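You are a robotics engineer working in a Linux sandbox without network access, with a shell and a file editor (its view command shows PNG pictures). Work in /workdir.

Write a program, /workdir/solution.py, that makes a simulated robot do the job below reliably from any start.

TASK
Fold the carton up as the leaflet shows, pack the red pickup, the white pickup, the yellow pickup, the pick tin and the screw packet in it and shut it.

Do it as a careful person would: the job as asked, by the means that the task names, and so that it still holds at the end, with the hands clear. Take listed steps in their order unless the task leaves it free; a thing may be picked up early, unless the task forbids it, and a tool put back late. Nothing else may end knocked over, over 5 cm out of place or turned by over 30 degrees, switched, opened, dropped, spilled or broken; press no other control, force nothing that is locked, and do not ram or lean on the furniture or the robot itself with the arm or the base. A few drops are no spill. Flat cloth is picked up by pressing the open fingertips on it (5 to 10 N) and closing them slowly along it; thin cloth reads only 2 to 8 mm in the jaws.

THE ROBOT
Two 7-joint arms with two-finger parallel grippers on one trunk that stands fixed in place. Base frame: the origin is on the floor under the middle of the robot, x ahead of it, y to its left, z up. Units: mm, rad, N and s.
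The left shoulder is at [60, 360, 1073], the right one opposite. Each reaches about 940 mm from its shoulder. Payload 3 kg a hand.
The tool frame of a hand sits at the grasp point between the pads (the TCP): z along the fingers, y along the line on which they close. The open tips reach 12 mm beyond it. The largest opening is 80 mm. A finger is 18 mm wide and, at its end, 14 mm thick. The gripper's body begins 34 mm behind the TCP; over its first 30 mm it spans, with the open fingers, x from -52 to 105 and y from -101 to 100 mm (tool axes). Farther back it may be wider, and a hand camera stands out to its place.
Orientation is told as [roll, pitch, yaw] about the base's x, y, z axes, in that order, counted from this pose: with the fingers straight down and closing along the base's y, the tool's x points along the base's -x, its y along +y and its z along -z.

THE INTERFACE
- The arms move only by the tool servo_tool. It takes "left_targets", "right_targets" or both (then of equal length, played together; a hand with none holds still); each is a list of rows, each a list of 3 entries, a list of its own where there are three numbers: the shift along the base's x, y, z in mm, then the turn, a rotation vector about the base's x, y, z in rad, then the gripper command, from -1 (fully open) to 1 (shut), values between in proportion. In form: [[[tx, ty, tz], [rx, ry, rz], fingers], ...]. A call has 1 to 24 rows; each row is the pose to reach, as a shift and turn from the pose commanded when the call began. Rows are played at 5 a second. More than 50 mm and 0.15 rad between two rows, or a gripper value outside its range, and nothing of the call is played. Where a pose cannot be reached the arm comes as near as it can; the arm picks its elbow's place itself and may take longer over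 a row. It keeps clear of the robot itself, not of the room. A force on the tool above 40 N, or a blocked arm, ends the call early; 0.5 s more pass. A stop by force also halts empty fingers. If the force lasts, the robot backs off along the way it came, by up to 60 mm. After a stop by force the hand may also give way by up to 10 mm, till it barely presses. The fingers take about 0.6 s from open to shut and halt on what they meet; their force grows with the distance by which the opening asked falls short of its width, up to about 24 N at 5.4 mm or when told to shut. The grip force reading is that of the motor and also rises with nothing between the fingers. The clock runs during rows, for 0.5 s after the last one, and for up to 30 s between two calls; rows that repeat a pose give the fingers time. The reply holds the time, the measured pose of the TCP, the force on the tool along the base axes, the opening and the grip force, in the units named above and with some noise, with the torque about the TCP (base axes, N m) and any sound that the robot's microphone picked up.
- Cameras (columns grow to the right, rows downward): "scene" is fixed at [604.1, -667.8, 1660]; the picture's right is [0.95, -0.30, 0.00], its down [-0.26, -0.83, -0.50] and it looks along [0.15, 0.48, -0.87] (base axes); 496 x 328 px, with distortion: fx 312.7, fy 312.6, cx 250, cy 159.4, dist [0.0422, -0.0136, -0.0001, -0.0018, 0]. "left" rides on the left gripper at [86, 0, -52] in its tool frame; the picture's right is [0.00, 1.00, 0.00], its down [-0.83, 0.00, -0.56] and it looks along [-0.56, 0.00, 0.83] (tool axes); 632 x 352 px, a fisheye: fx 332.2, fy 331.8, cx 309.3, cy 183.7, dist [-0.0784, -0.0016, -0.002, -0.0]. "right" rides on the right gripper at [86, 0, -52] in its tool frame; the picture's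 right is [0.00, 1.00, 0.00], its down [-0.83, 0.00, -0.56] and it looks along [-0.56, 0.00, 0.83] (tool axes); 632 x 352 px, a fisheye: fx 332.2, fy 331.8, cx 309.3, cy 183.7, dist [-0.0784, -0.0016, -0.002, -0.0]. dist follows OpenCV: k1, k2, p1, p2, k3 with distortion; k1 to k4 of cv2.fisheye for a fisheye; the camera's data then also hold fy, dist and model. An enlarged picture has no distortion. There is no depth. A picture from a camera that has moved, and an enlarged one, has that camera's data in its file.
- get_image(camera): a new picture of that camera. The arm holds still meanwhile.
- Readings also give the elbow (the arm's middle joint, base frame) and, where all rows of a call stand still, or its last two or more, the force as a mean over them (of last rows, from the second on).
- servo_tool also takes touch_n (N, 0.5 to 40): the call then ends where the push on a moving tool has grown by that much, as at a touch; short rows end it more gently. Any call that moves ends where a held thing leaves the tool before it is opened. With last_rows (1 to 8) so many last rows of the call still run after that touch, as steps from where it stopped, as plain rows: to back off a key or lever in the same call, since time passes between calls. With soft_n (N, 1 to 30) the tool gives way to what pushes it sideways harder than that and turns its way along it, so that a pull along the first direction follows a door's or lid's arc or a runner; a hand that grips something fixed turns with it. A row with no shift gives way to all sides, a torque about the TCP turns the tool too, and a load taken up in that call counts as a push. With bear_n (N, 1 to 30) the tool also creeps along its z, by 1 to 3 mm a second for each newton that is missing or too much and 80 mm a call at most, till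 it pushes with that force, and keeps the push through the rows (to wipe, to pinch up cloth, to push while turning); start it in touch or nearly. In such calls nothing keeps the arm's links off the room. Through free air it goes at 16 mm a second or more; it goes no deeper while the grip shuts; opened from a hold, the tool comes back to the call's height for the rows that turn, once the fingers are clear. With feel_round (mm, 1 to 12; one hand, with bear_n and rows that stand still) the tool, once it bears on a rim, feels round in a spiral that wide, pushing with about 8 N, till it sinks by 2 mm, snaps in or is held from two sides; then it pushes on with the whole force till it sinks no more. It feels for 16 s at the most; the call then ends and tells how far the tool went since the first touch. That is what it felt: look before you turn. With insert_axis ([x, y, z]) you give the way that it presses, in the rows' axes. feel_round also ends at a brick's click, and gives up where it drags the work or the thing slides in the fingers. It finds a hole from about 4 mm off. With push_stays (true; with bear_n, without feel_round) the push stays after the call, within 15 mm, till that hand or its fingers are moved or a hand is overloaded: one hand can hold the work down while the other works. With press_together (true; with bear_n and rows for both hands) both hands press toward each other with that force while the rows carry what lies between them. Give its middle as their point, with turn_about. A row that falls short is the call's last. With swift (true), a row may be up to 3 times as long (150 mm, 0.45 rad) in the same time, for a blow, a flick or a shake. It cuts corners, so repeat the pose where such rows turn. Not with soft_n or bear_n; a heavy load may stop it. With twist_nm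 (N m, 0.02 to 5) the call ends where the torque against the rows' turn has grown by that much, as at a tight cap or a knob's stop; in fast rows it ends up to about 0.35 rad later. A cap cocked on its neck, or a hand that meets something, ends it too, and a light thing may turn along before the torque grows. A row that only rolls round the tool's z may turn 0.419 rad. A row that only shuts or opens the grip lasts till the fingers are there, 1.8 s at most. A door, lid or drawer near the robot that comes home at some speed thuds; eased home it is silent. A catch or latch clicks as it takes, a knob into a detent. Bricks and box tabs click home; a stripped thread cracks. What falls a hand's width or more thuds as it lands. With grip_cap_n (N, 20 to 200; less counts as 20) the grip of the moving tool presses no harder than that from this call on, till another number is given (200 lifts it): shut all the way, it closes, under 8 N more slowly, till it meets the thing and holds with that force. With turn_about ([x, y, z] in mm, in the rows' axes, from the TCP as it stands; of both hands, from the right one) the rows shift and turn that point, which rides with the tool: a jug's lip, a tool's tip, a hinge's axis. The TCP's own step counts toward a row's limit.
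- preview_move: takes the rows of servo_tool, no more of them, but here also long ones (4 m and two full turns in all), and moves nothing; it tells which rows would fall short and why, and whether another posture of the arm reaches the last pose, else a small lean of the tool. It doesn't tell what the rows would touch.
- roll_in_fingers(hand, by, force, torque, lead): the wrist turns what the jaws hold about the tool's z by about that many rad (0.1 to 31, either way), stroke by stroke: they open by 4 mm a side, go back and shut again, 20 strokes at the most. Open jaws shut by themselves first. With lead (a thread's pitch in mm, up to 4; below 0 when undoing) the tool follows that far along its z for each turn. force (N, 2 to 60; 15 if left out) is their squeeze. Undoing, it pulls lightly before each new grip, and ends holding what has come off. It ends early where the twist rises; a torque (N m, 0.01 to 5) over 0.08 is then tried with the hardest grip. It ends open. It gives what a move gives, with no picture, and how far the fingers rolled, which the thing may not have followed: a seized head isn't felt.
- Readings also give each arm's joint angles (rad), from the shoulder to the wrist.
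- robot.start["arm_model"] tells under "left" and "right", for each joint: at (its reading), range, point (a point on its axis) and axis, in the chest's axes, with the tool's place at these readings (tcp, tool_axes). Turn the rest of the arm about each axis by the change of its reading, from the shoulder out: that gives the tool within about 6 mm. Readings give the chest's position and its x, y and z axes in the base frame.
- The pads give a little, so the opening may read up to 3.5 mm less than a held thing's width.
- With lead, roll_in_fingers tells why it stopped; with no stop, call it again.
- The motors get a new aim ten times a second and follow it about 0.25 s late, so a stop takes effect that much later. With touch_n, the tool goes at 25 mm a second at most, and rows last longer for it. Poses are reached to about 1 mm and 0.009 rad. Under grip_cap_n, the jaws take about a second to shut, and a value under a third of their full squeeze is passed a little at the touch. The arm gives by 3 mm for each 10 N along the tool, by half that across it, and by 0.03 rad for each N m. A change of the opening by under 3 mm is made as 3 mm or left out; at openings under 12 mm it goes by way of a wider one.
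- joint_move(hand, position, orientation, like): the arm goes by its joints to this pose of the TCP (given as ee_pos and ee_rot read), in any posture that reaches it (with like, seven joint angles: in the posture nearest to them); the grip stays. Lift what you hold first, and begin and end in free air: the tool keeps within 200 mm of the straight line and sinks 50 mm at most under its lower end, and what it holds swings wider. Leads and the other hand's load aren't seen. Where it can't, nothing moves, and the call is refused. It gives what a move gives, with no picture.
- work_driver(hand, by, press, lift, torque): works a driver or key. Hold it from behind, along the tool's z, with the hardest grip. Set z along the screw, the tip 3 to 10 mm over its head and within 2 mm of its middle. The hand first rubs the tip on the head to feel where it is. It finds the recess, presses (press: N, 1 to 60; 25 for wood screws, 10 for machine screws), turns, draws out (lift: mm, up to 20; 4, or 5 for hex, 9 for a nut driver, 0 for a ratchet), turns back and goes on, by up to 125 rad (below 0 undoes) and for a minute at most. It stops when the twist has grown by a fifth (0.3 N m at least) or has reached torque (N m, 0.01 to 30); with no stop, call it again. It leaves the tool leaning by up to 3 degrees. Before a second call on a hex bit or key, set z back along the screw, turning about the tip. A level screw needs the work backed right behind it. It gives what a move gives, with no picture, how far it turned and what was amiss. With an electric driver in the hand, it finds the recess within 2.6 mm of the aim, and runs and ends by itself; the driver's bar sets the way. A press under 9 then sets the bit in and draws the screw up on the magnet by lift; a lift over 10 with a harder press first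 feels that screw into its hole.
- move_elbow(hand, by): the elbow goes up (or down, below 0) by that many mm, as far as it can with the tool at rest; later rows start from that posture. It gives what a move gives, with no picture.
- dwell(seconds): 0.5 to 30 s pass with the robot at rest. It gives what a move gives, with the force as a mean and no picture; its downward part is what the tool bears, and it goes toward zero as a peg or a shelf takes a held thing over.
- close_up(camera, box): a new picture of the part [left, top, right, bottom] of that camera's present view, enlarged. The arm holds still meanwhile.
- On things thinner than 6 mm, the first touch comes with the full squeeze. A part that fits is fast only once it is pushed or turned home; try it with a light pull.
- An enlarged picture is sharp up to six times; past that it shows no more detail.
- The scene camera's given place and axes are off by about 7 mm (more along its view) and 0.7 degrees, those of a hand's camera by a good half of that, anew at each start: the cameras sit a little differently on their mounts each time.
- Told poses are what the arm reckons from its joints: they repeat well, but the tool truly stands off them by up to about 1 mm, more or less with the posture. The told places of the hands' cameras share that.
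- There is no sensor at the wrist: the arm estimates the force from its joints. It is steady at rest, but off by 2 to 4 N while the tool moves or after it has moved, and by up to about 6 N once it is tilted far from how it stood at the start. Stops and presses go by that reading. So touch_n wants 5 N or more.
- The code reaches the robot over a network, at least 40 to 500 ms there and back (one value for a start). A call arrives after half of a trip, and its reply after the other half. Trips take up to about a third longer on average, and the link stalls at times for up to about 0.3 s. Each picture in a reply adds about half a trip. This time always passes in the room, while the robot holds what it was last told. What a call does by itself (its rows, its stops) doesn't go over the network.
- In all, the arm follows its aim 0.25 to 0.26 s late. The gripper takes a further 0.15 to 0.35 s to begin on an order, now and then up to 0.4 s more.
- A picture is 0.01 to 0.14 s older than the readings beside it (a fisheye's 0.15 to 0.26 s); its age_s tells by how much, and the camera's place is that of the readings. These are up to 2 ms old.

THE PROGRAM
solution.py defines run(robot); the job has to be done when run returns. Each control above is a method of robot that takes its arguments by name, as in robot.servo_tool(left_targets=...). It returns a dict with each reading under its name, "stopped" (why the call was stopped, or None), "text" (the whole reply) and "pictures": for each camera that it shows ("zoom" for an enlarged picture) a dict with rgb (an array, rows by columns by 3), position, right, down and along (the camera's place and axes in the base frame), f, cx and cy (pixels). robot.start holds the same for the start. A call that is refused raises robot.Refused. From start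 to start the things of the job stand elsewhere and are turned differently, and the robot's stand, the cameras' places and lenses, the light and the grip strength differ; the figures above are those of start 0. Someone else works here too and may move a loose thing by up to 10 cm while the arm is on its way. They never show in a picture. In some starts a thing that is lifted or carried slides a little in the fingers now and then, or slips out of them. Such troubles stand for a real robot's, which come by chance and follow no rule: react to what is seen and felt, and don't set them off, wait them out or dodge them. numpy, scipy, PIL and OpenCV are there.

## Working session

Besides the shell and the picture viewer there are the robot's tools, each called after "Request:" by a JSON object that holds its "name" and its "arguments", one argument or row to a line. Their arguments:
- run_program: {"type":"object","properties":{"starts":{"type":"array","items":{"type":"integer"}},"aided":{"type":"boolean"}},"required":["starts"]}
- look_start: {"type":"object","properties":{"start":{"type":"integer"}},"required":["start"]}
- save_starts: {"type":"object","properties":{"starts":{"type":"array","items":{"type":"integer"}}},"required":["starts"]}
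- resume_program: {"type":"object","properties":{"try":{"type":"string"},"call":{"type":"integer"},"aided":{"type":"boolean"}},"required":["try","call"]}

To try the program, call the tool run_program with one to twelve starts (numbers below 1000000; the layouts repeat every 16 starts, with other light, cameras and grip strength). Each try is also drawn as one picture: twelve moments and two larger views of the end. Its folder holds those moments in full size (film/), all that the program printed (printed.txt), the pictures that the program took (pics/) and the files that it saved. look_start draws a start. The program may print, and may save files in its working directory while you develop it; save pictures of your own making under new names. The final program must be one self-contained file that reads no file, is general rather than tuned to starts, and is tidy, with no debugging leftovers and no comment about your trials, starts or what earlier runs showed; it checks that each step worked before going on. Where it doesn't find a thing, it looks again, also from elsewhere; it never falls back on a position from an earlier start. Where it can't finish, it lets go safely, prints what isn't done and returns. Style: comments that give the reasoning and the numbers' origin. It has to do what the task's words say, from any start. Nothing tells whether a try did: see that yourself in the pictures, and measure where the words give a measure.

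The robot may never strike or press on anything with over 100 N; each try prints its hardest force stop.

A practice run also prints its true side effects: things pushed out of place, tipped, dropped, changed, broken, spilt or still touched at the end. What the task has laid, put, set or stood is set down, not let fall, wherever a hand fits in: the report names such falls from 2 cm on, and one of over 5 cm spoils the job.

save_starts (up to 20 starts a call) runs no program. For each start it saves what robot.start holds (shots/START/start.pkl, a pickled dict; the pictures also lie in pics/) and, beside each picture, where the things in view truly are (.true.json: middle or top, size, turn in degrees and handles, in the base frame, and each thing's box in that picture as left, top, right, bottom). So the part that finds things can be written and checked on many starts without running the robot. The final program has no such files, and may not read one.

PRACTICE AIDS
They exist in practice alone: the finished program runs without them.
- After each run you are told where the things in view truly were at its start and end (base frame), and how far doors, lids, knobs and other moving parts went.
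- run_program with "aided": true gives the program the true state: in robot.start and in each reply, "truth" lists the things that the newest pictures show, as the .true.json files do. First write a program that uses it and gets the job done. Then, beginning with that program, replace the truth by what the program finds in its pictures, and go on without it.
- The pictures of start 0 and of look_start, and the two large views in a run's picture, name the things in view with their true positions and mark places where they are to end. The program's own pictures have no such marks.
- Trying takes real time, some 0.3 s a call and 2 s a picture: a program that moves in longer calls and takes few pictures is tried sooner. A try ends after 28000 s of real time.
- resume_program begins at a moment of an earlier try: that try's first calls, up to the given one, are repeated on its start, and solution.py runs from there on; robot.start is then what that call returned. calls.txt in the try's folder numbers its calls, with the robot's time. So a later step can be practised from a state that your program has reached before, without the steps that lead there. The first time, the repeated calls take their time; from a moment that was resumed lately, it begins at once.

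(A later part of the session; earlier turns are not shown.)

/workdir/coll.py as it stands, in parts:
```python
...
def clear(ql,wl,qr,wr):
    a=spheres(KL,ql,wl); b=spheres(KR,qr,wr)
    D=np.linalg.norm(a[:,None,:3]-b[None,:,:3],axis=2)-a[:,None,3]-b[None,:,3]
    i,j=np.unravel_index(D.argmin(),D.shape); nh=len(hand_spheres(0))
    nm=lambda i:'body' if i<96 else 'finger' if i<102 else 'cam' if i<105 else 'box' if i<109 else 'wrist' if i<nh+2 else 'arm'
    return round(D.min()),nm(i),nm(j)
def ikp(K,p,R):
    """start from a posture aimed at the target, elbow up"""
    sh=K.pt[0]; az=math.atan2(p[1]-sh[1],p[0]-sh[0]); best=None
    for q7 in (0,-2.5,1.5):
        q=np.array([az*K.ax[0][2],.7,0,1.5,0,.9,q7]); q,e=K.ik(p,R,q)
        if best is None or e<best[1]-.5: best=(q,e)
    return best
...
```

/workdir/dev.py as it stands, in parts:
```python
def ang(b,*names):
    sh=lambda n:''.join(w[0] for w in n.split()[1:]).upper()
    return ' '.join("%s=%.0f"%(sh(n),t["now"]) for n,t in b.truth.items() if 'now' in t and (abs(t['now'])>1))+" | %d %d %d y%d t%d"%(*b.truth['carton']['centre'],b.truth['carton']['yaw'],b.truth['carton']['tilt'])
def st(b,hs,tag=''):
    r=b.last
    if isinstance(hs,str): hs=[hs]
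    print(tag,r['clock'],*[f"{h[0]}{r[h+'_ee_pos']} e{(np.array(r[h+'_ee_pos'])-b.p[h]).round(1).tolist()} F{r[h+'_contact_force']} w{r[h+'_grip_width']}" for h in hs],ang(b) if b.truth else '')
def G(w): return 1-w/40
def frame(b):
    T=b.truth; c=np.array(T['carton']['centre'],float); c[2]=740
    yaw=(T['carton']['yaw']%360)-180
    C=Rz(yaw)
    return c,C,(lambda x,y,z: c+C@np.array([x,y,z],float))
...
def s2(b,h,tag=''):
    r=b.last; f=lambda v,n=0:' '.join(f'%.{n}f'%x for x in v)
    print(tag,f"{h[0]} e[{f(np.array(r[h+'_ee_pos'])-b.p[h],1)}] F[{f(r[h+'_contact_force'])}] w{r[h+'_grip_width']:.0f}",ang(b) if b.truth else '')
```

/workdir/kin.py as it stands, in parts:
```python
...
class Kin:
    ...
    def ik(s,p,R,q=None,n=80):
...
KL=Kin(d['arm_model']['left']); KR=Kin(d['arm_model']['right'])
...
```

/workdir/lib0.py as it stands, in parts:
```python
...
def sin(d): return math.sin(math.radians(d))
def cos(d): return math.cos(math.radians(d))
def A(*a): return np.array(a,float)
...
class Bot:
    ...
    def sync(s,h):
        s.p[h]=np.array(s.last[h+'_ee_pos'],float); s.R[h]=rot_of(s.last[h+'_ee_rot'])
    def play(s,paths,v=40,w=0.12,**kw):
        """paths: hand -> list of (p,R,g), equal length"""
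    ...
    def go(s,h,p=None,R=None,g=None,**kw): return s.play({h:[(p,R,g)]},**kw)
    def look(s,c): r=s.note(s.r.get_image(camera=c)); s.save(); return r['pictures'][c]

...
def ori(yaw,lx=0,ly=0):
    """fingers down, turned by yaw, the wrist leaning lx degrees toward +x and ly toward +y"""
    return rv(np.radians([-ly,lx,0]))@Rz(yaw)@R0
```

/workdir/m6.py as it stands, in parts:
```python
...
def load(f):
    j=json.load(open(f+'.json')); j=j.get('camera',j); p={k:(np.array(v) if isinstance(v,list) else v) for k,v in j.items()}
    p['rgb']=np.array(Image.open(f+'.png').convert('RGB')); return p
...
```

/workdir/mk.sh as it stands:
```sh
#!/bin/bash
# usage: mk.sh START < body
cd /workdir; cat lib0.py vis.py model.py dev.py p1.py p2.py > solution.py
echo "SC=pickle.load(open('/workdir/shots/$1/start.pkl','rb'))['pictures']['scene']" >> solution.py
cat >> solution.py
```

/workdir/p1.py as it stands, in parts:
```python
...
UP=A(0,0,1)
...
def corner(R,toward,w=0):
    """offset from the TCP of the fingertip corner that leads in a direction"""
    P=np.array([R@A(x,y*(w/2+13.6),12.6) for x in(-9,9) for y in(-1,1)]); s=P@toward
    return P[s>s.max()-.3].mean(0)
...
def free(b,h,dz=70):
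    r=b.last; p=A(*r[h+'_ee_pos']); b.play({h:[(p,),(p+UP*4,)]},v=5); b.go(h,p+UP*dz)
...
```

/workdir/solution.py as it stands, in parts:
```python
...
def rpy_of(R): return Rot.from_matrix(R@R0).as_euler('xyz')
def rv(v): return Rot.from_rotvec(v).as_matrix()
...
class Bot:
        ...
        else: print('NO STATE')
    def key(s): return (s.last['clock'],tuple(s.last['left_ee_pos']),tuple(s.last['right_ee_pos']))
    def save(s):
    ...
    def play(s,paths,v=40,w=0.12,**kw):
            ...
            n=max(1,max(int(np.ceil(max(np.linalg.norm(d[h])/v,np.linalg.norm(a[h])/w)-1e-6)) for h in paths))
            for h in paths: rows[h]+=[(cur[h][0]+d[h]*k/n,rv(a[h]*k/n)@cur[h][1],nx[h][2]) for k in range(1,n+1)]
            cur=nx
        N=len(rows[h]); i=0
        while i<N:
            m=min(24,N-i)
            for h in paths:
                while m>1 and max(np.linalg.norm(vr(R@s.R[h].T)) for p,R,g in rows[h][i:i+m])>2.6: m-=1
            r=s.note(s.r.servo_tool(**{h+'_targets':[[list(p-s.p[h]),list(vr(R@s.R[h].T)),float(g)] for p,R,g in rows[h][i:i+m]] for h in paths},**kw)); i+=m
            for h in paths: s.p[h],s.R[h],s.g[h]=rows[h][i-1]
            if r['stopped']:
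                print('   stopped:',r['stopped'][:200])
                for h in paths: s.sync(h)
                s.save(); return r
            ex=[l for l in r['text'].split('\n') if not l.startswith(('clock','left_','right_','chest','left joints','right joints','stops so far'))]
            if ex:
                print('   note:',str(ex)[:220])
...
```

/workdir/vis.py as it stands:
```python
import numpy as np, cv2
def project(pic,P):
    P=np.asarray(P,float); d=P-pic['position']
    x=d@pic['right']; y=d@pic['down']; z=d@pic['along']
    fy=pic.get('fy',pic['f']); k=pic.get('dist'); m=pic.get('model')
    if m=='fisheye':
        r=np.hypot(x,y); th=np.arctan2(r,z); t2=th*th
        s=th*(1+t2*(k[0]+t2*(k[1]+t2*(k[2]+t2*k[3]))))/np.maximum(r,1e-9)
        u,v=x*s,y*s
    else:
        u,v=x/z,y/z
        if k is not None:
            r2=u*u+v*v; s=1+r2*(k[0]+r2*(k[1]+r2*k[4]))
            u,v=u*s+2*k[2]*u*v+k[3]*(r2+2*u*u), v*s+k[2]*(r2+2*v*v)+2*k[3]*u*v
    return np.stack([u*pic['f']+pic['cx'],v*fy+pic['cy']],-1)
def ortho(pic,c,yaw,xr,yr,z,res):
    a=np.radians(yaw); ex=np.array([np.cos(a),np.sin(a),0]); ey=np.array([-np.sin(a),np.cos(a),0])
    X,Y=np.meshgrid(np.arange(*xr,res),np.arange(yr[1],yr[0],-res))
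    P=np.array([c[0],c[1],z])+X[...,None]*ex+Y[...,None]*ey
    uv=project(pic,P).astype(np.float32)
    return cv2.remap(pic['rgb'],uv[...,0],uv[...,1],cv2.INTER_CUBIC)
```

Request:
{"name": "resume_program", "arguments": {
  "try": "027_start15",
  "call": 86,
  "aided": true
}}

```text
start 15: the program crashed; ended at 191 s after 0 calls; force stops 0; side effects: px box is still touched; picture: runs/031_start15/film.png
truly, at the start (base frame, mm): carton middle [699.0, -320.0, 741.0], turned 163.0 degrees; red pickup middle [829.0, 22.0, 758.0], turned -86.0 degrees; carton inside top [699.0, -321.0, 743.0], turned 163.0 degrees; white pickup middle [771.0, 15.0, 758.0], turned -95.0 degrees; yellow pickup middle [713.0, 7.0, 758.0], turned -88.0 degrees; pick tin middle [640.0, 54.0, 757.0], turned -80.0 degrees; screw packet middle [639.0, -26.0, 757.0], turned -96.0 degrees; grey t-shirt middle [715.0, 306.0, 781.0], its own corners (two of the hem, then the upper outer ends) [[579.0, 350.0, 742.0], [715.0, 324.0, 741.0], [629.0, 229.0, 743.0], [645.0, 384.0, 741.0]], the middle of its top edge [854.0, 297.0, 749.0], 13% lying open; packing board middle [724.0, 13.0, 744.0], turned -90.0 degrees; carton right back ear middle [560.0, -393.0, 741.0], turned to 0.0 degrees (shut 90.0, open 0.0); carton right side middle [593.0, -287.0, 741.0], turned to 0.0 degrees (shut 90.0, open 0.0); carton right lid wing middle [538.0, -501.0, 741.0], turned to 0.0 degrees (shut 90.0, open 0.0); carton right front ear middle [626.0, -179.0, 741.0], turned to -0.0 degrees (shut 90.0, open 0.0); carton back wall middle [666.0, -426.0, 741.0], turned to -0.0 degrees (shut 90.0, open 0.0); carton inner wall middle [748.0, -160.0, 741.0], turned to 0.0 degrees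 (shut 90.0, open 0.0); carton lid middle [635.0, -527.0, 741.0], turned to -0.0 degrees (shut 90.0, open 0.0)
truly, at the end (base frame, mm): carton middle [630.0, -291.0, 741.0], turned 175.0 degrees; red pickup middle [829.0, 22.0, 758.0], turned -86.0 degrees; carton inside top [630.0, -292.0, 743.0], turned 175.0 degrees; white pickup middle [771.0, 15.0, 758.0], turned -95.0 degrees; carton left back ear middle [689.0, -384.0, 772.0], turned to 80.1 degrees (shut 90.0, open 0.0); carton left side middle [723.0, -299.0, 765.0], turned to 74.3 degrees (shut 90.0, open 0.0); carton back wall middle [620.0, -401.0, 741.0], turned to 0.1 degrees (shut 90.0, open 0.0); carton right back ear middle [556.0, -372.0, 772.0], turned to 80.9 degrees (shut 90.0, open 0.0); carton wall top middle [643.0, -152.0, 742.0], turned to -0.4 degrees (shut 90.0, open 0.0); carton inner wall middle [645.0, -125.0, 742.0], turned to 0.4 degrees (shut 90.0, open 0.0); carton right side middle [538.0, -282.0, 765.0], turned to 76.1 degrees (shut 90.0, open 0.0); carton right front ear middle [574.0, -199.0, 772.0], turned to 84.1 degrees (shut 90.0, open 0.0); carton left front ear middle [703.0, -207.0, 773.0], turned to 77.4 degrees (shut 90.0, open 0.0); carton front wall middle [640.0, -180.0, 742.0], turned to 0.1 degrees (shut 90.0, open 0.0); carton lid middle [611.0, -507.0, 742.0], turned to -0.1 degrees (shut 90.0, open 0.0); carton left lid wing middle [711.0, -519.0, 742.0], turned to 0.0 degrees (shut 90.0, open 0.0)
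truly, parts that move: carton right back ear turns from 90 (shut) to 0 (open) degrees: 0 at the start, 0 to 80.9 on the way, 80.9 at the end; carton right side turns from 90 (shut) to 0 (open) degrees: 0 at the start, 0 to 76.1 on the way, 76.1 at the end; carton right lid wing turns from 90 (shut) to 0 (open) degrees: 0 at the start, 0 to 0 on the way, 0 at the end; carton right front ear turns from 90 (shut) to 0 (open) degrees: -0 at the start, -0 to 84.1 on the way, 84.1 at the end; carton back wall turns from 90 (shut) to 0 (open) degrees: -0 at the start, -0 to 0.1 on the way, 0.1 at the end; carton inner wall turns from 90 (shut) to 0 (open) degrees: 0 at the start, 0 to 0.4 on the way, 0.4 at the end; carton lid turns from 90 (shut) to 0 (open) degrees: -0 at the start, -0.1 to -0 on the way, -0.1 at the end; carton left back ear turns from 90 (shut) to 0 (open) degrees: 80.1 at the start, 80.1 to 80.1 on the way, 80.1 at the end
state from 027_start15
Traceback (most recent call last):
  File "solution.py", line 263, in run
    b=Bot(robot); b.sync(L); SHOW[:]=['FW','WT','IW']
                             ^^^^
NameError: name 'SHOW' is not defined
```

```bash
cd /workdir; python3 - <<'E'
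s=open('/workdir/dev.py').read()
s=s.replace("""for n,t in b.truth.items() if 'now' in t and (abs(t['now'])>1))""","""for n,t in sorted(b.truth.items()) if 'now' in t and (abs(t['now'])>1) and (not SHOW or sh(n) in SHOW))""")
s=s.replace("def ang(b","SHOW=[]\ndef ang(b")
open('/workdir/dev.py','w').write(s)
E
cat > dry.py <<'E'
"""dry.py RUN CALL: play solution.py on a kinematic stand-in from a saved state (catches typos, reach, arm-arm)"""
import sys,glob,pickle,os,io,contextlib,runpy,numpy as np
from coll import *
run=glob.glob(f'runs/{int(sys.argv[1]):03d}_*')[0]; st=run.split('start')[1]
t=float(open(run+'/calls.txt').read().split('\n')[int(sys.argv[2])-1].split()[1])
best=None
for f in sorted(glob.glob(f'runs/*start{st}/state.pkl')):
    if f.split('/')[1]>run.split('/')[1]: continue
    for k,v in pickle.load(open(f,'rb')).items():
        if best is None or abs(k[0]-t)<=abs(best[0][0]-t)+.05: best=(k,v)
k,(P,R,Gp,T)=best
S=pickle.load(open(f'/workdir/shots/{int(st)%16}/start.pkl','rb'))
class Mock:
    class Refused(Exception): pass
    def __init__(s):
        s.p=dict(P); s.R=dict(R); s.g=dict(Gp); s.t=k[0]; s.n=0; s.q={h:ikp(K,s.p[h],s.R[h])[0] for h,K in((L,KL),(Rt,KR))}
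        s.start={**S,**s.rep()}; s.start['left_ee_pos']=list(k[1]); s.start['right_ee_pos']=list(k[2])
    def rep(s,**kw):
        r={'clock':s.t,'stopped':None,'text':'','truth':list(T.values()),'pictures':S['pictures']}
        for h in(L,Rt): r.update({h+'_ee_pos':list(s.p[h]),h+'_ee_rot':list(rpy_of(s.R[h])),h+'_grip_width':40*(1-s.g[h]),h+'_contact_force':[0,0,0],h+'_grasp_force':0,h+'_wrist_torque':[0,0,0]})
        return r
    def servo_tool(s,**kw):
        s.n+=1; rows={h:kw[h+'_targets'] for h in(L,Rt) if h+'_targets' in kw}; p0,R0_=dict(s.p),dict(s.R); worst=(99,); err=0; N=len(next(iter(rows.values())))
        for i in range(N):
            for h in rows:
                d,a,s.g[h]=rows[h][i]; s.p[h]=p0[h]+d; s.R[h]=rv(a)@R0_[h]
                s.q[h],e=(KL if h==L else KR).ik(s.p[h],s.R[h],s.q[h],30)
                if e>err: err,eh,ep=e,h,s.p[h].round()
            if i%2==0 or i==N-1: worst=min(worst,clear(s.q[L],40*(1-s.g[L]),s.q[Rt],40*(1-s.g[Rt])))
        s.t+=N*.2+.6
        if err>1.5: print(f'call {s.n}: {eh} short {err:.0f} at {ep} q4 {s.q[eh][3]:.2f} q7 {s.q[eh][6]:.2f}',file=sys.stderr)
        if worst[0]<35: print(f'call {s.n}: clearance {worst} L{s.p[L].round()} R{s.p[Rt].round()}',file=sys.stderr)
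        return s.rep()
    def __getattr__(s,n):
        def f(**kw): s.n+=1; return s.rep()
        return f
os.makedirs('/tmp/dry',exist_ok=True); os.chdir('/tmp/dry'); m=Mock()
with contextlib.redirect_stdout(io.StringIO()): runpy.run_path('/workdir/solution.py')['run'](m)
print('dry ok',m.n,'calls',round(m.t-k[0]),'s')
E
tail -8 solution.py > /tmp/body; ./mk.sh 15 < /tmp/body; tail -9 solution.py | head -2; sed -i 's/^    b=Bot(robot); b.sync(L); SHOW/def run(robot):\n&/' solution.py; tail -12 solution.py
```

```text
SC=pickle.load(open('/workdir/shots/15/start.pkl','rb'))['pictures']['scene']
    c,C,W=frame(b); x=-20; h=L; w=50
        b.go(h,p,g=G(ww)); s2(b,h,f'w{ww}')
    b.look(Rt)
    b.go(h,p,g=G(40)); s2(b,h,'open')
SC=pickle.load(open('/workdir/shots/15/start.pkl','rb'))['pictures']['scene']
    c,C,W=frame(b); x=-20; h=L; w=50
    R=C@ori(-90,-11); Y=C[:,1]
    def at(y,z,R=R): return W(x,y,z)-corner(R,-Y-UP-.3*C[:,0],w)
    b.go(h,at(192.5,70),R,G(w)); b.go(h,at(192.5,6),v=30); b.go(h,at(192.5,-.3),v=1.5); s2(b,h,'down')
    b.go(h,at(189-6,0),v=2); s2(b,h,'push')
    pol=lambda a,r:(86.5+r*cos(a),r*sin(a))
    for k in [(2,96.5),(4,96.5),(6,96.5),(8,96.5),(10,96),(13,96),(16,96),(20,96),(25,95.5),(30,95),(40,94)]:
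        b.play({h:[(at(*pol(*k)),)]},v=4); s2(b,h,str(k))
```

```bash
cd /workdir; (echo "def run(robot):"; echo "    b=Bot(robot); b.sync(L); SHOW[:]=['FW','WT','IW']"; cat /tmp/body) | ./mk.sh 15; python3 dry.py 27 86
```

```text
dry ok 15 calls 17 s
```

Request:
{"name": "resume_program", "arguments": {
  "try": "027_start15",
  "call": 86,
  "aided": true
}}

```text
start 15: the program ran to its end; ended at 209 s after 15 calls; force stops 0; side effects: px box is still touched; px box inner is still touched; picture: runs/032_start15/film.png
truly, at the start (base frame, mm): carton middle [699.0, -320.0, 741.0], turned 163.0 degrees; red pickup middle [829.0, 22.0, 758.0], turned -86.0 degrees; carton inside top [699.0, -321.0, 743.0], turned 163.0 degrees; white pickup middle [771.0, 15.0, 758.0], turned -95.0 degrees; yellow pickup middle [713.0, 7.0, 758.0], turned -88.0 degrees; pick tin middle [640.0, 54.0, 757.0], turned -80.0 degrees; screw packet middle [639.0, -26.0, 757.0], turned -96.0 degrees; grey t-shirt middle [715.0, 306.0, 781.0], its own corners (two of the hem, then the upper outer ends) [[579.0, 350.0, 742.0], [715.0, 324.0, 741.0], [629.0, 229.0, 743.0], [645.0, 384.0, 741.0]], the middle of its top edge [854.0, 297.0, 749.0], 13% lying open; packing board middle [724.0, 13.0, 744.0], turned -90.0 degrees; carton right back ear middle [560.0, -393.0, 741.0], turned to 0.0 degrees (shut 90.0, open 0.0); carton right side middle [593.0, -287.0, 741.0], turned to 0.0 degrees (shut 90.0, open 0.0); carton right lid wing middle [538.0, -501.0, 741.0], turned to 0.0 degrees (shut 90.0, open 0.0); carton right front ear middle [626.0, -179.0, 741.0], turned to -0.0 degrees (shut 90.0, open 0.0); carton back wall middle [666.0, -426.0,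 741.0], turned to -0.0 degrees (shut 90.0, open 0.0); carton inner wall middle [748.0, -160.0, 741.0], turned to 0.0 degrees (shut 90.0, open 0.0); carton lid middle [635.0, -527.0, 741.0], turned to -0.0 degrees (shut 90.0, open 0.0)
truly, at the end (base frame, mm): carton middle [630.0, -293.0, 741.0], turned 175.0 degrees; red pickup middle [829.0, 22.0, 758.0], turned -86.0 degrees; carton inside top [630.0, -295.0, 743.0], turned 175.0 degrees; pick tin middle [640.0, 54.0, 757.0], turned -80.0 degrees; carton inner wall middle [642.0, -142.0, 781.0], turned to 14.2 degrees (shut 90.0, open 0.0); carton left back ear middle [689.0, -387.0, 772.0], turned to 80.1 degrees (shut 90.0, open 0.0); carton wall top middle [641.0, -158.0, 759.0], turned to 24.2 degrees (shut 90.0, open 0.0); carton left side middle [723.0, -301.0, 765.0], turned to 74.3 degrees (shut 90.0, open 0.0); carton back wall middle [620.0, -404.0, 741.0], turned to 0.1 degrees (shut 90.0, open 0.0); carton front wall middle [639.0, -184.0, 749.0], turned to 18.1 degrees (shut 90.0, open 0.0); carton left front ear middle [703.0, -210.0, 773.0], turned to 77.4 degrees (shut 90.0, open 0.0); carton right back ear middle [557.0, -375.0, 772.0], turned to 80.8 degrees (shut 90.0, open 0.0); carton right front ear middle [573.0, -202.0, 772.0], turned to 84.0 degrees (shut 90.0, open 0.0); carton right side middle [538.0, -286.0, 765.0], turned to 76.1 degrees (shut 90.0, open 0.0); packing board middle [724.0, 13.0, 744.0], turned -90.0 degrees; carton lid middle [612.0, -510.0, 742.0], turned to -0.1 degrees (shut 90.0, open 0.0)
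truly, parts that move: carton right back ear turns from 90 (shut) to 0 (open) degrees: 0 at the start, 0 to 80.9 on the way, 80.8 at the end; carton right side turns from 90 (shut) to 0 (open) degrees: 0 at the start, 0 to 76.1 on the way, 76.1 at the end; carton right lid wing turns from 90 (shut) to 0 (open) degrees: 0 at the start, 0 to 0 on the way, 0 at the end; carton right front ear turns from 90 (shut) to 0 (open) degrees: -0 at the start, -0 to 84.1 on the way, 84 at the end; carton back wall turns from 90 (shut) to 0 (open) degrees: -0 at the start, -0 to 0.1 on the way, 0.1 at the end; carton inner wall turns from 90 (shut) to 0 (open) degrees: 0 at the start, 0 to 14.2 on the way, 14.2 at the end; carton lid turns from 90 (shut) to 0 (open) degrees: -0 at the start, -0.1 to -0 on the way, -0.1 at the end; carton left back ear turns from 90 (shut) to 0 (open) degrees: 80.1 at the start, 80.1 to 80.1 on the way, 80.1 at the end
state from 027_start15
down l e[0.6 -1.0 0.8] F[2 2 1] w50  | 630 -291 741 y175 t0
push l e[1.3 4.6 0.5] F[3 11 3] w50  | 630 -292 741 y175 t0
(2, 96.5) l e[1.1 4.3 -1.4] F[1 11 1] w50  | 630 -293 741 y175 t0
(4, 96.5) l e[1.8 4.0 -1.1] F[2 10 -0] w50 FW=1 IW=1 WT=2 | 630 -293 741 y175 t0
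(6, 96.5) l e[1.0 3.2 -0.2] F[3 7 -1] w50 FW=2 IW=2 WT=2 | 630 -293 741 y175 t0
(8, 96.5) l e[1.0 3.0 0.3] F[2 9 0] w50 FW=3 IW=3 WT=4 | 630 -293 741 y175 t0
(10, 96) l e[1.1 3.3 0.5] F[3 8 1] w50 FW=4 IW=4 WT=5 | 630 -293 741 y175 t0
(13, 96) l e[1.2 3.3 -0.2] F[2 7 -1] w50 FW=5 IW=6 WT=6 | 630 -293 741 y175 t0
(16, 96) l e[1.3 2.8 -0.5] F[0 8 -1] w50 FW=6 IW=7 WT=8 | 630 -293 741 y175 t0
(20, 96) l e[1.1 3.0 -0.6] F[0 9 -0] w50 FW=8 IW=9 WT=10 | 630 -293 741 y175 t0
(25, 95.5) l e[1.1 2.3 0.6] F[2 7 -0] w50 FW=11 IW=11 WT=12 | 630 -293 741 y175 t0
(30, 95) l e[1.0 2.4 0.5] F[1 8 2] w50 FW=14 IW=13 WT=14 | 630 -293 741 y175 t0
(40, 94) l e[1.0 1.6 0.4] F[4 5 0] w50 FW=18 IW=14 WT=24 | 630 -293 741 y175 t0
```

```bash
cd /workdir; cat > p2.py <<'E'
def chain(b): return [b.truth['carton '+n]['now'] for n in('front wall','wall top','inner wall')]
def chain_lift(b):
    c,C,W=frame(b); x=-5; h=L; R=C@ori(-90)
    def at(y,z): return W(x,y,z)-R@A(-9,0,12.6)
    b.go(h,at(193,70),R,1); b.go(h,at(193,6),v=30); b.go(h,at(193,-1),v=1.5)
    b.play({h:[(at(189-7,-.7),),(None,),(None,)]},v=2); s2(b,h,'push')
    pol=lambda a,r:(86.5+r*cos(a),r*sin(a)-.7)
    b.go(h,at(*pol(5,95.5)),v=1.5)
    b.play({h:[(at(*pol(*k)),) for k in [(10,95.5),(20,95.5),(30,95),(40,94),(50,93),(60,91),(70,89),(76,88)]]},v=4); s2(b,h,'up')
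    b.play({h:[(at(*pol(66,100)),),(at(*pol(50,125)),)]},v=8); s2(b,h,'rest')
def roll(b):
    c,C,W=frame(b); x=-50; h=L; w=50
    R=C@ori(-90,-11); Y=C[:,1]
    def at(y,z,R=R): return W(x,y,z)-corner(R,-Y-UP-.3*C[:,0],w)
    def under(a):
        t=np.cumsum(a); e=lambda t:A(cos(t),sin(t))
        return A(86.5,1.5)+49.5*e(t[0])+6*e(t[1])+49*e(t[2])+1.5*e(t[2]-90)-10*e(max(t[2],90))
    a0=chain(b); y,z=under(a0)
    b.go(h,at(y+10,z+50),R,G(w)); b.go(h,at(y+10,z),v=20)
    path=[a0]+[a for a in((35,22,8),(49,30,10),(60,30,10),(70,30,8),(80,28,8),(90,26,7),(90,35,12),(90,43,18),(90,50,25)) if sum(a)>sum(a0)+5]
    for seg in path[:-3],path[-3:]:
        b.play({h:[(at(*under(a)),) for a in seg]},v=5); s2(b,h,str(under(seg[-1]).round()))
    y,z=under(path[-1])
    free(b,Rt,20); b.go(Rt,W(20,-120,150)); s2(b,h,'alone'); 
    Rs=[C@ori(yaw,-11) for yaw in np.linspace(-90,0,10)]
    b.play({h:[(at(y+(40-y)*i/9,z,Q),Q) for i,Q in enumerate(Rs)]},v=8,w=.1); s2(b,h,'pivot'); R=Rs[-1]
    for z in (52,42,30,18):
        b.go(h,at(40,z,R),v=4); s2(b,h,f'{z}')
    b.look(Rt)
    p=b.p[h]
    for ww in (40,30,20,12,0):
        b.go(h,p,g=G(ww)); s2(b,h,f'w{ww}')
    b.look(Rt)
    b.go(h,p,g=G(40)); s2(b,h,'open')
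E
./mk.sh 15 <<'E'
def run(robot):
    b=Bot(robot); b.sync(L); SHOW[:]=['FW','WT','IW','RS','LS']
    chain_lift(b); roll(b)
E
python3 dry.py 27 86
```

```text
dry ok 29 calls 49 scall 12: clearance (33, 'box', 'wrist') L[ 626. -220.  863.] R[ 660. -338.  747.]
call 13: clearance (19, 'wrist', 'wrist') L[ 624. -239.  839.] R[ 660. -338.  747.]
call 14: clearance (18, 'wrist', 'wrist') L[ 624. -239.  839.] R[ 660. -338.  751.]
call 15: clearance (16, 'wrist', 'wrist') L[ 624. -239.  839.] R[ 660. -338.  767.]
call 16: clearance (23, 'wrist', 'wrist') L[ 624. -239.  839.] R[ 639. -412.  890.]
```

```bash
cd /workdir; sed -i 's/R=C@ori(-90,-11); Y/R=C@ori(-90,-11,10); Y/; s/Rs=\[C@ori(yaw,-11) for/Rs=[C@ori(yaw,-11,-yaw\/9) for/' p2.py; ./mk.sh 15 <<'E'
def run(robot):
    b=Bot(robot); b.sync(L); SHOW[:]=['FW','WT','IW','RS','LS']
    chain_lift(b); roll(b)
E
python3 dry.py 27 86
```

```text
dry ok 29 calls 50 scall 13: clearance (33, 'box', 'wrist') L[ 624. -236.  838.] R[ 660. -338.  747.]
call 14: clearance (33, 'box', 'wrist') L[ 624. -236.  838.] R[ 660. -338.  751.]
call 15: clearance (32, 'box', 'wrist') L[ 624. -236.  838.] R[ 660. -338.  767.]
```

Request:
{"name": "resume_program", "arguments": {
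  "try": "027_start15",
  "call": 86,
  "aided": true
}}

```text
start 15: the program ran to its end; ended at 247 s after 29 calls; force stops 0; side effects: px box inner is still touched; picture: runs/033_start15/film.png
truly, at the start (base frame, mm): carton middle [699.0, -320.0, 741.0], turned 163.0 degrees; red pickup middle [829.0, 22.0, 758.0], turned -86.0 degrees; carton inside top [699.0, -321.0, 743.0], turned 163.0 degrees; white pickup middle [771.0, 15.0, 758.0], turned -95.0 degrees; yellow pickup middle [713.0, 7.0, 758.0], turned -88.0 degrees; pick tin middle [640.0, 54.0, 757.0], turned -80.0 degrees; screw packet middle [639.0, -26.0, 757.0], turned -96.0 degrees; grey t-shirt middle [715.0, 306.0, 781.0], its own corners (two of the hem, then the upper outer ends) [[579.0, 350.0, 742.0], [715.0, 324.0, 741.0], [629.0, 229.0, 743.0], [645.0, 384.0, 741.0]], the middle of its top edge [854.0, 297.0, 749.0], 13% lying open; packing board middle [724.0, 13.0, 744.0], turned -90.0 degrees; carton right back ear middle [560.0, -393.0, 741.0], turned to 0.0 degrees (shut 90.0, open 0.0); carton right side middle [593.0, -287.0, 741.0], turned to 0.0 degrees (shut 90.0, open 0.0); carton right lid wing middle [538.0, -501.0, 741.0], turned to 0.0 degrees (shut 90.0, open 0.0); carton right front ear middle [626.0, -179.0, 741.0], turned to -0.0 degrees (shut 90.0, open 0.0); carton back wall middle [666.0, -426.0, 741.0], turned to -0.0 degrees (shut 90.0, open 0.0); carton inner wall middle [748.0, -160.0, 741.0], turned to 0.0 degrees (shut 90.0, open 0.0); carton lid middle [635.0, -527.0, 741.0], turned to -0.0 degrees (shut 90.0, open 0.0)
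truly, at the end (base frame, mm): carton middle [644.0, -291.0, 741.0], turned 174.0 degrees; red pickup middle [829.0, 22.0, 758.0], turned -86.0 degrees; carton inside top [644.0, -293.0, 743.0], turned 174.0 degrees; white pickup middle [771.0, 15.0, 758.0], turned -95.0 degrees; yellow pickup middle [713.0, 7.0, 758.0], turned -88.0 degrees; pick tin middle [640.0, 54.0, 757.0], turned -80.0 degrees; carton right front ear middle [595.0, -202.0, 767.0], turned to 89.4 degrees (shut 90.0, open 0.0); carton inner wall middle [651.0, -225.0, 773.0], turned to 59.1 degrees (shut 90.0, open 0.0); carton front wall middle [653.0, -204.0, 766.0], turned to 87.6 degrees (shut 90.0, open 0.0); carton wall top middle [653.0, -206.0, 791.0], turned to 83.9 degrees (shut 90.0, open 0.0); carton right side middle [557.0, -282.0, 766.0], turned to 88.7 degrees (shut 90.0, open 0.0); carton left front ear middle [710.0, -214.0, 767.0], turned to 89.4 degrees (shut 90.0, open 0.0); carton left back ear middle [694.0, -385.0, 767.0], turned to 79.4 degrees (shut 90.0, open 0.0); carton right back ear middle [575.0, -372.0, 767.0], turned to 80.1 degrees (shut 90.0, open 0.0); carton back wall middle [632.0, -401.0, 741.0], turned to 0.0 degrees (shut 90.0, open 0.0); carton left side middle [731.0, -300.0, 766.0], turned to 88.7 degrees (shut 90.0, open 0.0)
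truly, parts that move: carton right back ear turns from 90 (shut) to 0 (open) degrees: 0 at the start, 0 to 80.9 on the way, 80.1 at the end; carton right side turns from 90 (shut) to 0 (open) degrees: 0 at the start, 0 to 91.7 on the way, 88.7 at the end; carton right lid wing turns from 90 (shut) to 0 (open) degrees: 0 at the start, 0 to 0 on the way, 0 at the end; carton right front ear turns from 90 (shut) to 0 (open) degrees: -0 at the start, -0 to 109.3 on the way, 89.4 at the end; carton back wall turns from 90 (shut) to 0 (open) degrees: -0 at the start, -0 to 0.5 on the way, 0 at the end; carton inner wall turns from 90 (shut) to 0 (open) degrees: 0 at the start, 0 to 73.3 on the way, 59.1 at the end; carton lid turns from 90 (shut) to 0 (open) degrees: -0 at the start, -0.1 to -0 on the way, -0.1 at the end; carton left back ear turns from 90 (shut) to 0 (open) degrees: 80.1 at the start, 79.4 to 80.1 on the way, 79.4 at the end
state from 027_start15
push l e[2.8 5.3 1.1] F[1 13 7] w0 LS=74 RS=76 | 630 -293 741 y175 t0
up l e[0.8 -0.1 0.1] F[1 3 0] w0 FW=58 IW=8 LS=74 RS=76 WT=30 | 630 -294 741 y175 t0
rest l e[0.6 -0.4 0.1] F[2 -0 -1] w0 FW=25 LS=74 RS=76 WT=15 | 630 -293 741 y175 t0
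[64. 90.] l e[0.1 -0.2 -0.3] F[0 4 2] w50 FW=91 IW=6 LS=74 RS=76 WT=26 | 630 -293 741 y175 t0
[45. 66.] l e[0.4 -1.7 3.8] F[0 2 5] w50 FW=94 IW=14 LS=78 RS=78 WT=49 | 630 -293 741 y175 t0
alone l e[0.3 -1.9 2.5] F[2 1 5] w50 FW=94 IW=13 LS=78 RS=78 WT=52 | 630 -293 741 y175 t0
pivot l e[0.9 -1.3 1.0] F[2 2 4] w50 FW=93 IW=8 LS=80 RS=80 WT=52 | 644 -310 741 y176 t0
52 l e[0.9 -2.3 4.5] F[2 0 9] w50 FW=90 IW=13 LS=85 RS=84 WT=70 | 644 -310 741 y176 t0
42 l e[0.6 -3.1 5.6] F[3 -0 11] w50 FW=90 IW=11 LS=90 RS=92 WT=95 | 644 -310 741 y176 t0
30 l e[1.3 -4.0 15.8] F[-3 6 27] w49 FW=90 IW=15 LS=90 RS=92 WT=95 | 644 -310 741 y176 t0
18 l e[-0.2 -1.8 1.5] F[0 -1 4] w50 FW=90 IW=44 LS=90 RS=90 WT=97 | 644 -296 741 y175 t0
w40 l e[0.7 -0.6 -0.2] F[0 -1 2] w40 FW=90 IW=41 LS=90 RS=90 WT=96 | 644 -285 741 y174 t0
   stopped: stopped in row 1 (left hand): the held thing left the tool; the commanded pose is now the measured one
w30 l e[0.0 0.0 0.0] F[3 1 3] w30 FW=90 IW=50 LS=90 RS=90 WT=98 | 645 -290 741 y174 t0
w20 l e[-0.5 -0.6 1.7] F[2 1 1] w22 FW=90 IW=61 LS=90 RS=90 WT=96 | 644 -293 742 y175 t0
w12 l e[-0.0 -0.7 2.0] F[2 1 3] w19 FW=89 IW=72 LS=89 RS=89 WT=89 | 644 -295 742 y175 t1
w0 l e[-0.0 -0.7 2.1] F[2 1 3] w19 FW=89 IW=73 LS=89 RS=89 WT=89 | 644 -295 742 y175 t1
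open l e[-0.5 -0.6 1.4] F[2 -1 2] w40 FW=88 IW=59 LS=89 RS=89 WT=84 | 644 -291 741 y174 t0
```

```bash
cd /workdir; python3 mont.py - '*right*' ':' 2 1; tail -12 runs/033*/calls.txt | tr '\n' ';'; ls runs/033*/film
```

```text
runs/033_start15 2
104 233.0 s servo_tool;105 234.3 s servo_tool;106 235.6 s servo_tool;107 236.9 s servo_tool;108 237.1 s get_image;109 238.5 s servo_tool;110 239.7 s servo_tool;111 241.9 s servo_tool;112 243.9 s servo_tool;113 244.8 s servo_tool;114 245.0 s get_image;115 246.5 s servo_tool;00_189s.png
01_189s.png
02_200s.png
03_200s.png
04_211s.png
05_211s.png
06_223s.png
07_223s.png
08_236s.png
09_236s.png
10_247s.png
11_247s.png
```

View /workdir/v/a.png

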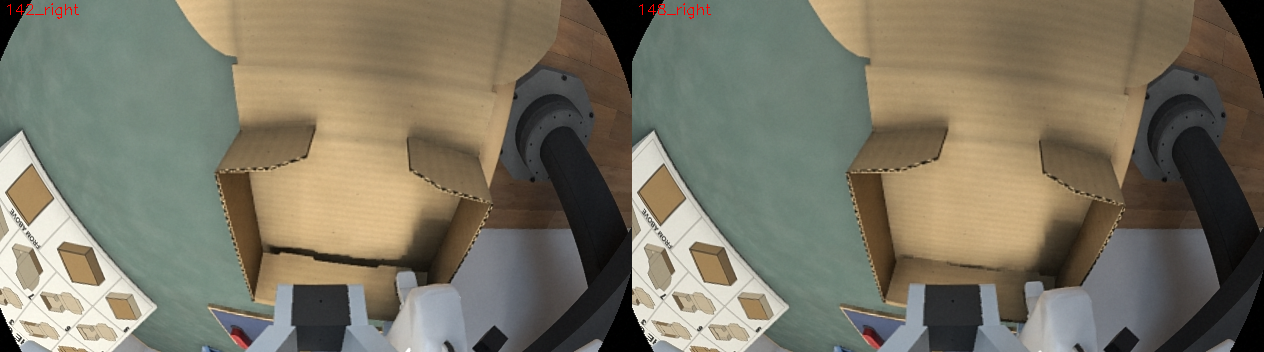

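View /workdir/runs/033_start15/film.png

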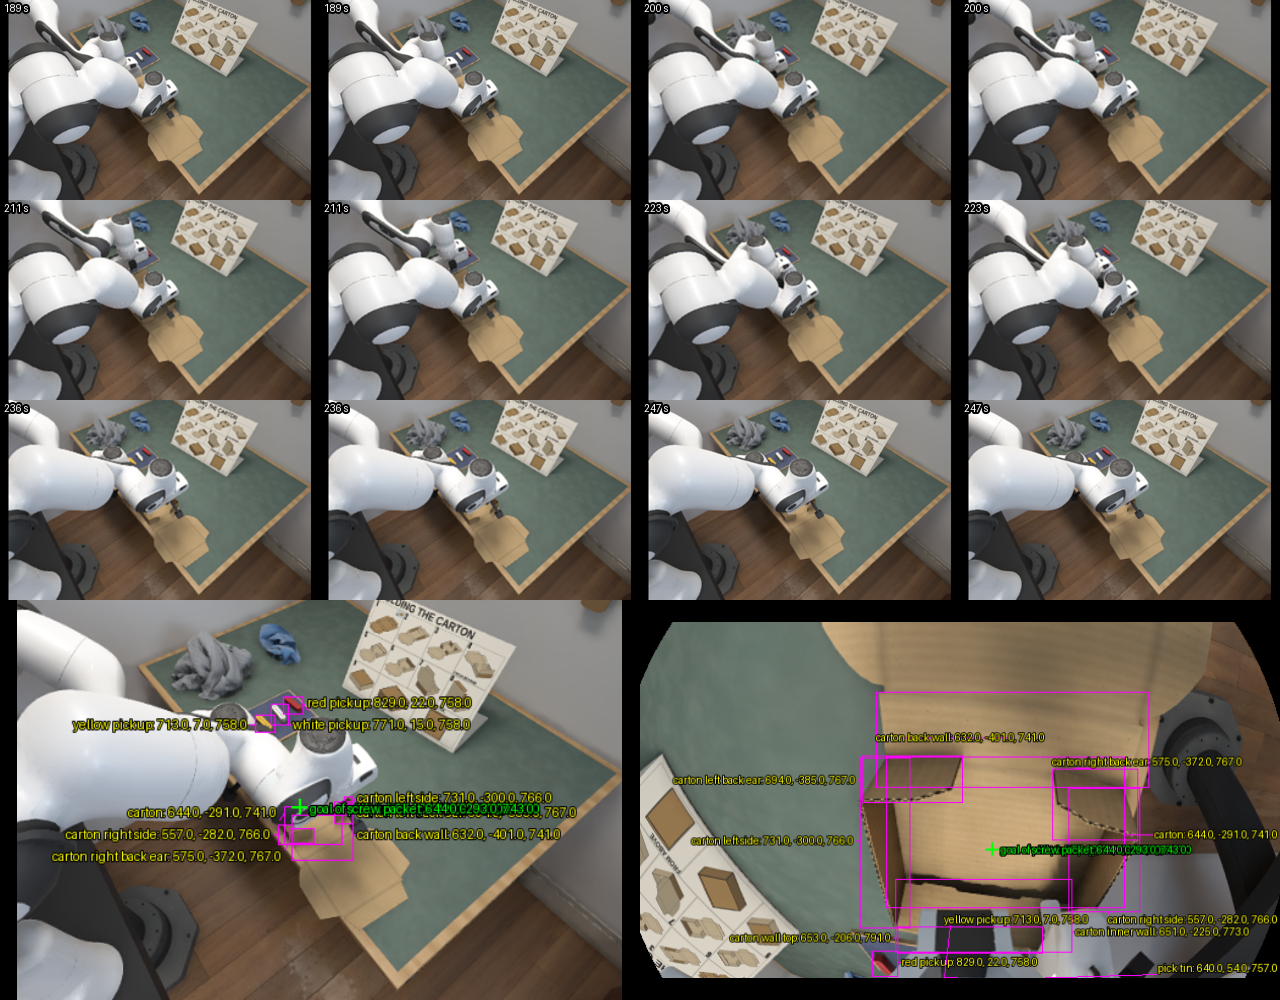

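```bash
cd /workdir; ./mk.sh 15 <<'E'
def run(robot):
    b=Bot(robot); SHOW[:]=['FW','WT','IW','RS','LS']; h=L
    c,C,W=frame(b); R=C@ori(0,-4)
    b.go(h,b.p[h],R,v=4)
    p=W(-45,80,9)-corner(R,-UP,50)*A(0,0,1)
    b.go(h,p,R,v=3); s2(b,h,'low')
    b.play({h:[(p,R,1),(p,),(p,),(p,),(p,)]}); s2(b,h,'shut'); print(b.last['text'][-300:])
    for a in (6,-6,0):
        b.go(h,p,rv(C[:,0]*math.radians(a))@R,w=.03); s2(b,h,f'roll {a}')
    b.look(Rt)
    b.go(h,p,g=G(40)); s2(b,h,'open')
E
python3 dry.py 33 107
```

```text
dry ok 8 calls 10 s
```

Request:
{"name": "resume_program", "arguments": {
  "try": "033_start15",
  "call": 107,
  "aided": true
}}

```text
start 15: the program ran to its end; ended at 250 s after 8 calls; force stops 0; side effects: none; picture: runs/034_start15/film.png
truly, at the start (base frame, mm): carton middle [699.0, -320.0, 741.0], turned 163.0 degrees; red pickup middle [829.0, 22.0, 758.0], turned -86.0 degrees; carton inside top [699.0, -321.0, 743.0], turned 163.0 degrees; white pickup middle [771.0, 15.0, 758.0], turned -95.0 degrees; yellow pickup middle [713.0, 7.0, 758.0], turned -88.0 degrees; pick tin middle [640.0, 54.0, 757.0], turned -80.0 degrees; screw packet middle [639.0, -26.0, 757.0], turned -96.0 degrees; grey t-shirt middle [715.0, 306.0, 781.0], its own corners (two of the hem, then the upper outer ends) [[579.0, 350.0, 742.0], [715.0, 324.0, 741.0], [629.0, 229.0, 743.0], [645.0, 384.0, 741.0]], the middle of its top edge [854.0, 297.0, 749.0], 13% lying open; packing board middle [724.0, 13.0, 744.0], turned -90.0 degrees; carton right back ear middle [560.0, -393.0, 741.0], turned to 0.0 degrees (shut 90.0, open 0.0); carton right side middle [593.0, -287.0, 741.0], turned to 0.0 degrees (shut 90.0, open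 0.0); carton right lid wing middle [538.0, -501.0, 741.0], turned to 0.0 degrees (shut 90.0, open 0.0); carton right front ear middle [626.0, -179.0, 741.0], turned to -0.0 degrees (shut 90.0, open 0.0); carton back wall middle [666.0, -426.0, 741.0], turned to -0.0 degrees (shut 90.0, open 0.0); carton inner wall middle [748.0, -160.0, 741.0], turned to 0.0 degrees (shut 90.0, open 0.0); carton lid middle [635.0, -527.0, 741.0], turned to -0.0 degrees (shut 90.0, open 0.0)
truly, at the end (base frame, mm): carton middle [653.0, -301.0, 741.0], turned 175.0 degrees; red pickup middle [829.0, 22.0, 758.0], turned -86.0 degrees; carton inside top [653.0, -302.0, 743.0], turned 175.0 degrees; white pickup middle [771.0, 15.0, 758.0], turned -95.0 degrees; yellow pickup middle [713.0, 7.0, 758.0], turned -88.0 degrees; carton right front ear middle [602.0, -212.0, 767.0], turned to 89.6 degrees (shut 90.0, open 0.0); carton front wall middle [660.0, -214.0, 766.0], turned to 89.7 degrees (shut 90.0, open 0.0); carton inner wall middle [660.0, -221.0, 768.0], turned to 104.8 degrees (shut 90.0, open 0.0); carton wall top middle [660.0, -217.0, 792.0], turned to 74.0 degrees (shut 90.0, open 0.0); carton right side middle [566.0, -293.0, 766.0], turned to 88.5 degrees (shut 90.0, open 0.0); carton left front ear middle [718.0, -222.0, 767.0], turned to 89.6 degrees (shut 90.0, open 0.0); carton right back ear middle [585.0, -383.0, 767.0], turned to 79.9 degrees (shut 90.0, open 0.0); carton left back ear middle [705.0, -394.0, 767.0], turned to 79.2 degrees (shut 90.0, open 0.0); carton back wall middle [643.0, -411.0, 742.0], turned to 0.0 degrees (shut 90.0, open 0.0); carton left side middle [740.0, -308.0, 766.0], turned to 88.5 degrees (shut 90.0, open 0.0); carton lid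 middle [634.0, -517.0, 742.0], turned to -0.0 degrees (shut 90.0, open 0.0)
truly, parts that move: carton right back ear turns from 90 (shut) to 0 (open) degrees: 0 at the start, 0 to 80.9 on the way, 79.9 at the end; carton right side turns from 90 (shut) to 0 (open) degrees: 0 at the start, 0 to 91.7 on the way, 88.5 at the end; carton right lid wing turns from 90 (shut) to 0 (open) degrees: 0 at the start, 0 to 0.1 on the way, 0.1 at the end; carton right front ear turns from 90 (shut) to 0 (open) degrees: -0 at the start, -0 to 109.3 on the way, 89.6 at the end; carton back wall turns from 90 (shut) to 0 (open) degrees: -0 at the start, -2.6 to 0.3 on the way, 0 at the end; carton inner wall turns from 90 (shut) to 0 (open) degrees: 0 at the start, 0 to 108.4 on the way, 104.8 at the end; carton lid turns from 90 (shut) to 0 (open) degrees: -0 at the start, -1.4 to 0.1 on the way, -0 at the end; carton left back ear turns from 90 (shut) to 0 (open) degrees: 80.1 at the start, 79.2 to 80.1 on the way, 79.2 at the end
state from 033_start15
low l e[1.0 -1.2 0.3] F[1 1 -1] w50 FW=87 IW=36 LS=89 RS=89 WT=88 | 652 -283 742 y174 t0
shut l e[0.7 -0.8 -0.2] F[-1 1 -0] w40 FW=86 IW=69 LS=89 RS=89 WT=74 | 653 -289 753 y175 t6
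0.0
right_grasp_force: 20.2
right_joint angles: [-0.838, 0.41, 0.705, 2.227, -0.237, 0.443, -1.471]
right_elbow: [222.7, -460.0, 1338.0]
left joints allow a turn about the tool's z of: [4.538, -1.396]
chest position: [0.0, -0.3, 1073.1]
chest axes: [[1.0, 0.0, 0.0], [0.0, 1.0, 0.0], [0.0, 0.0, 1.0]]
roll 6 l e[0.4 -0.7 0.6] F[1 2 0] w40 FW=86 IW=70 LS=89 RS=89 WT=74 | 653 -288 747 y174 t2
roll -6 l e[-0.3 -0.8 0.1] F[2 0 -0] w11 FW=90 IW=107 LS=88 RS=88 WT=70 | 653 -301 747 y175 t3
roll 0 l e[0.1 -1.1 0.3] F[1 0 1] w9 FW=90 IW=108 LS=88 RS=88 WT=72 | 653 -301 742 y175 t0
open l e[0.4 -1.2 0.3] F[1 1 1] w40 FW=90 IW=105 LS=88 RS=88 WT=74 | 653 -301 741 y175 t0
```

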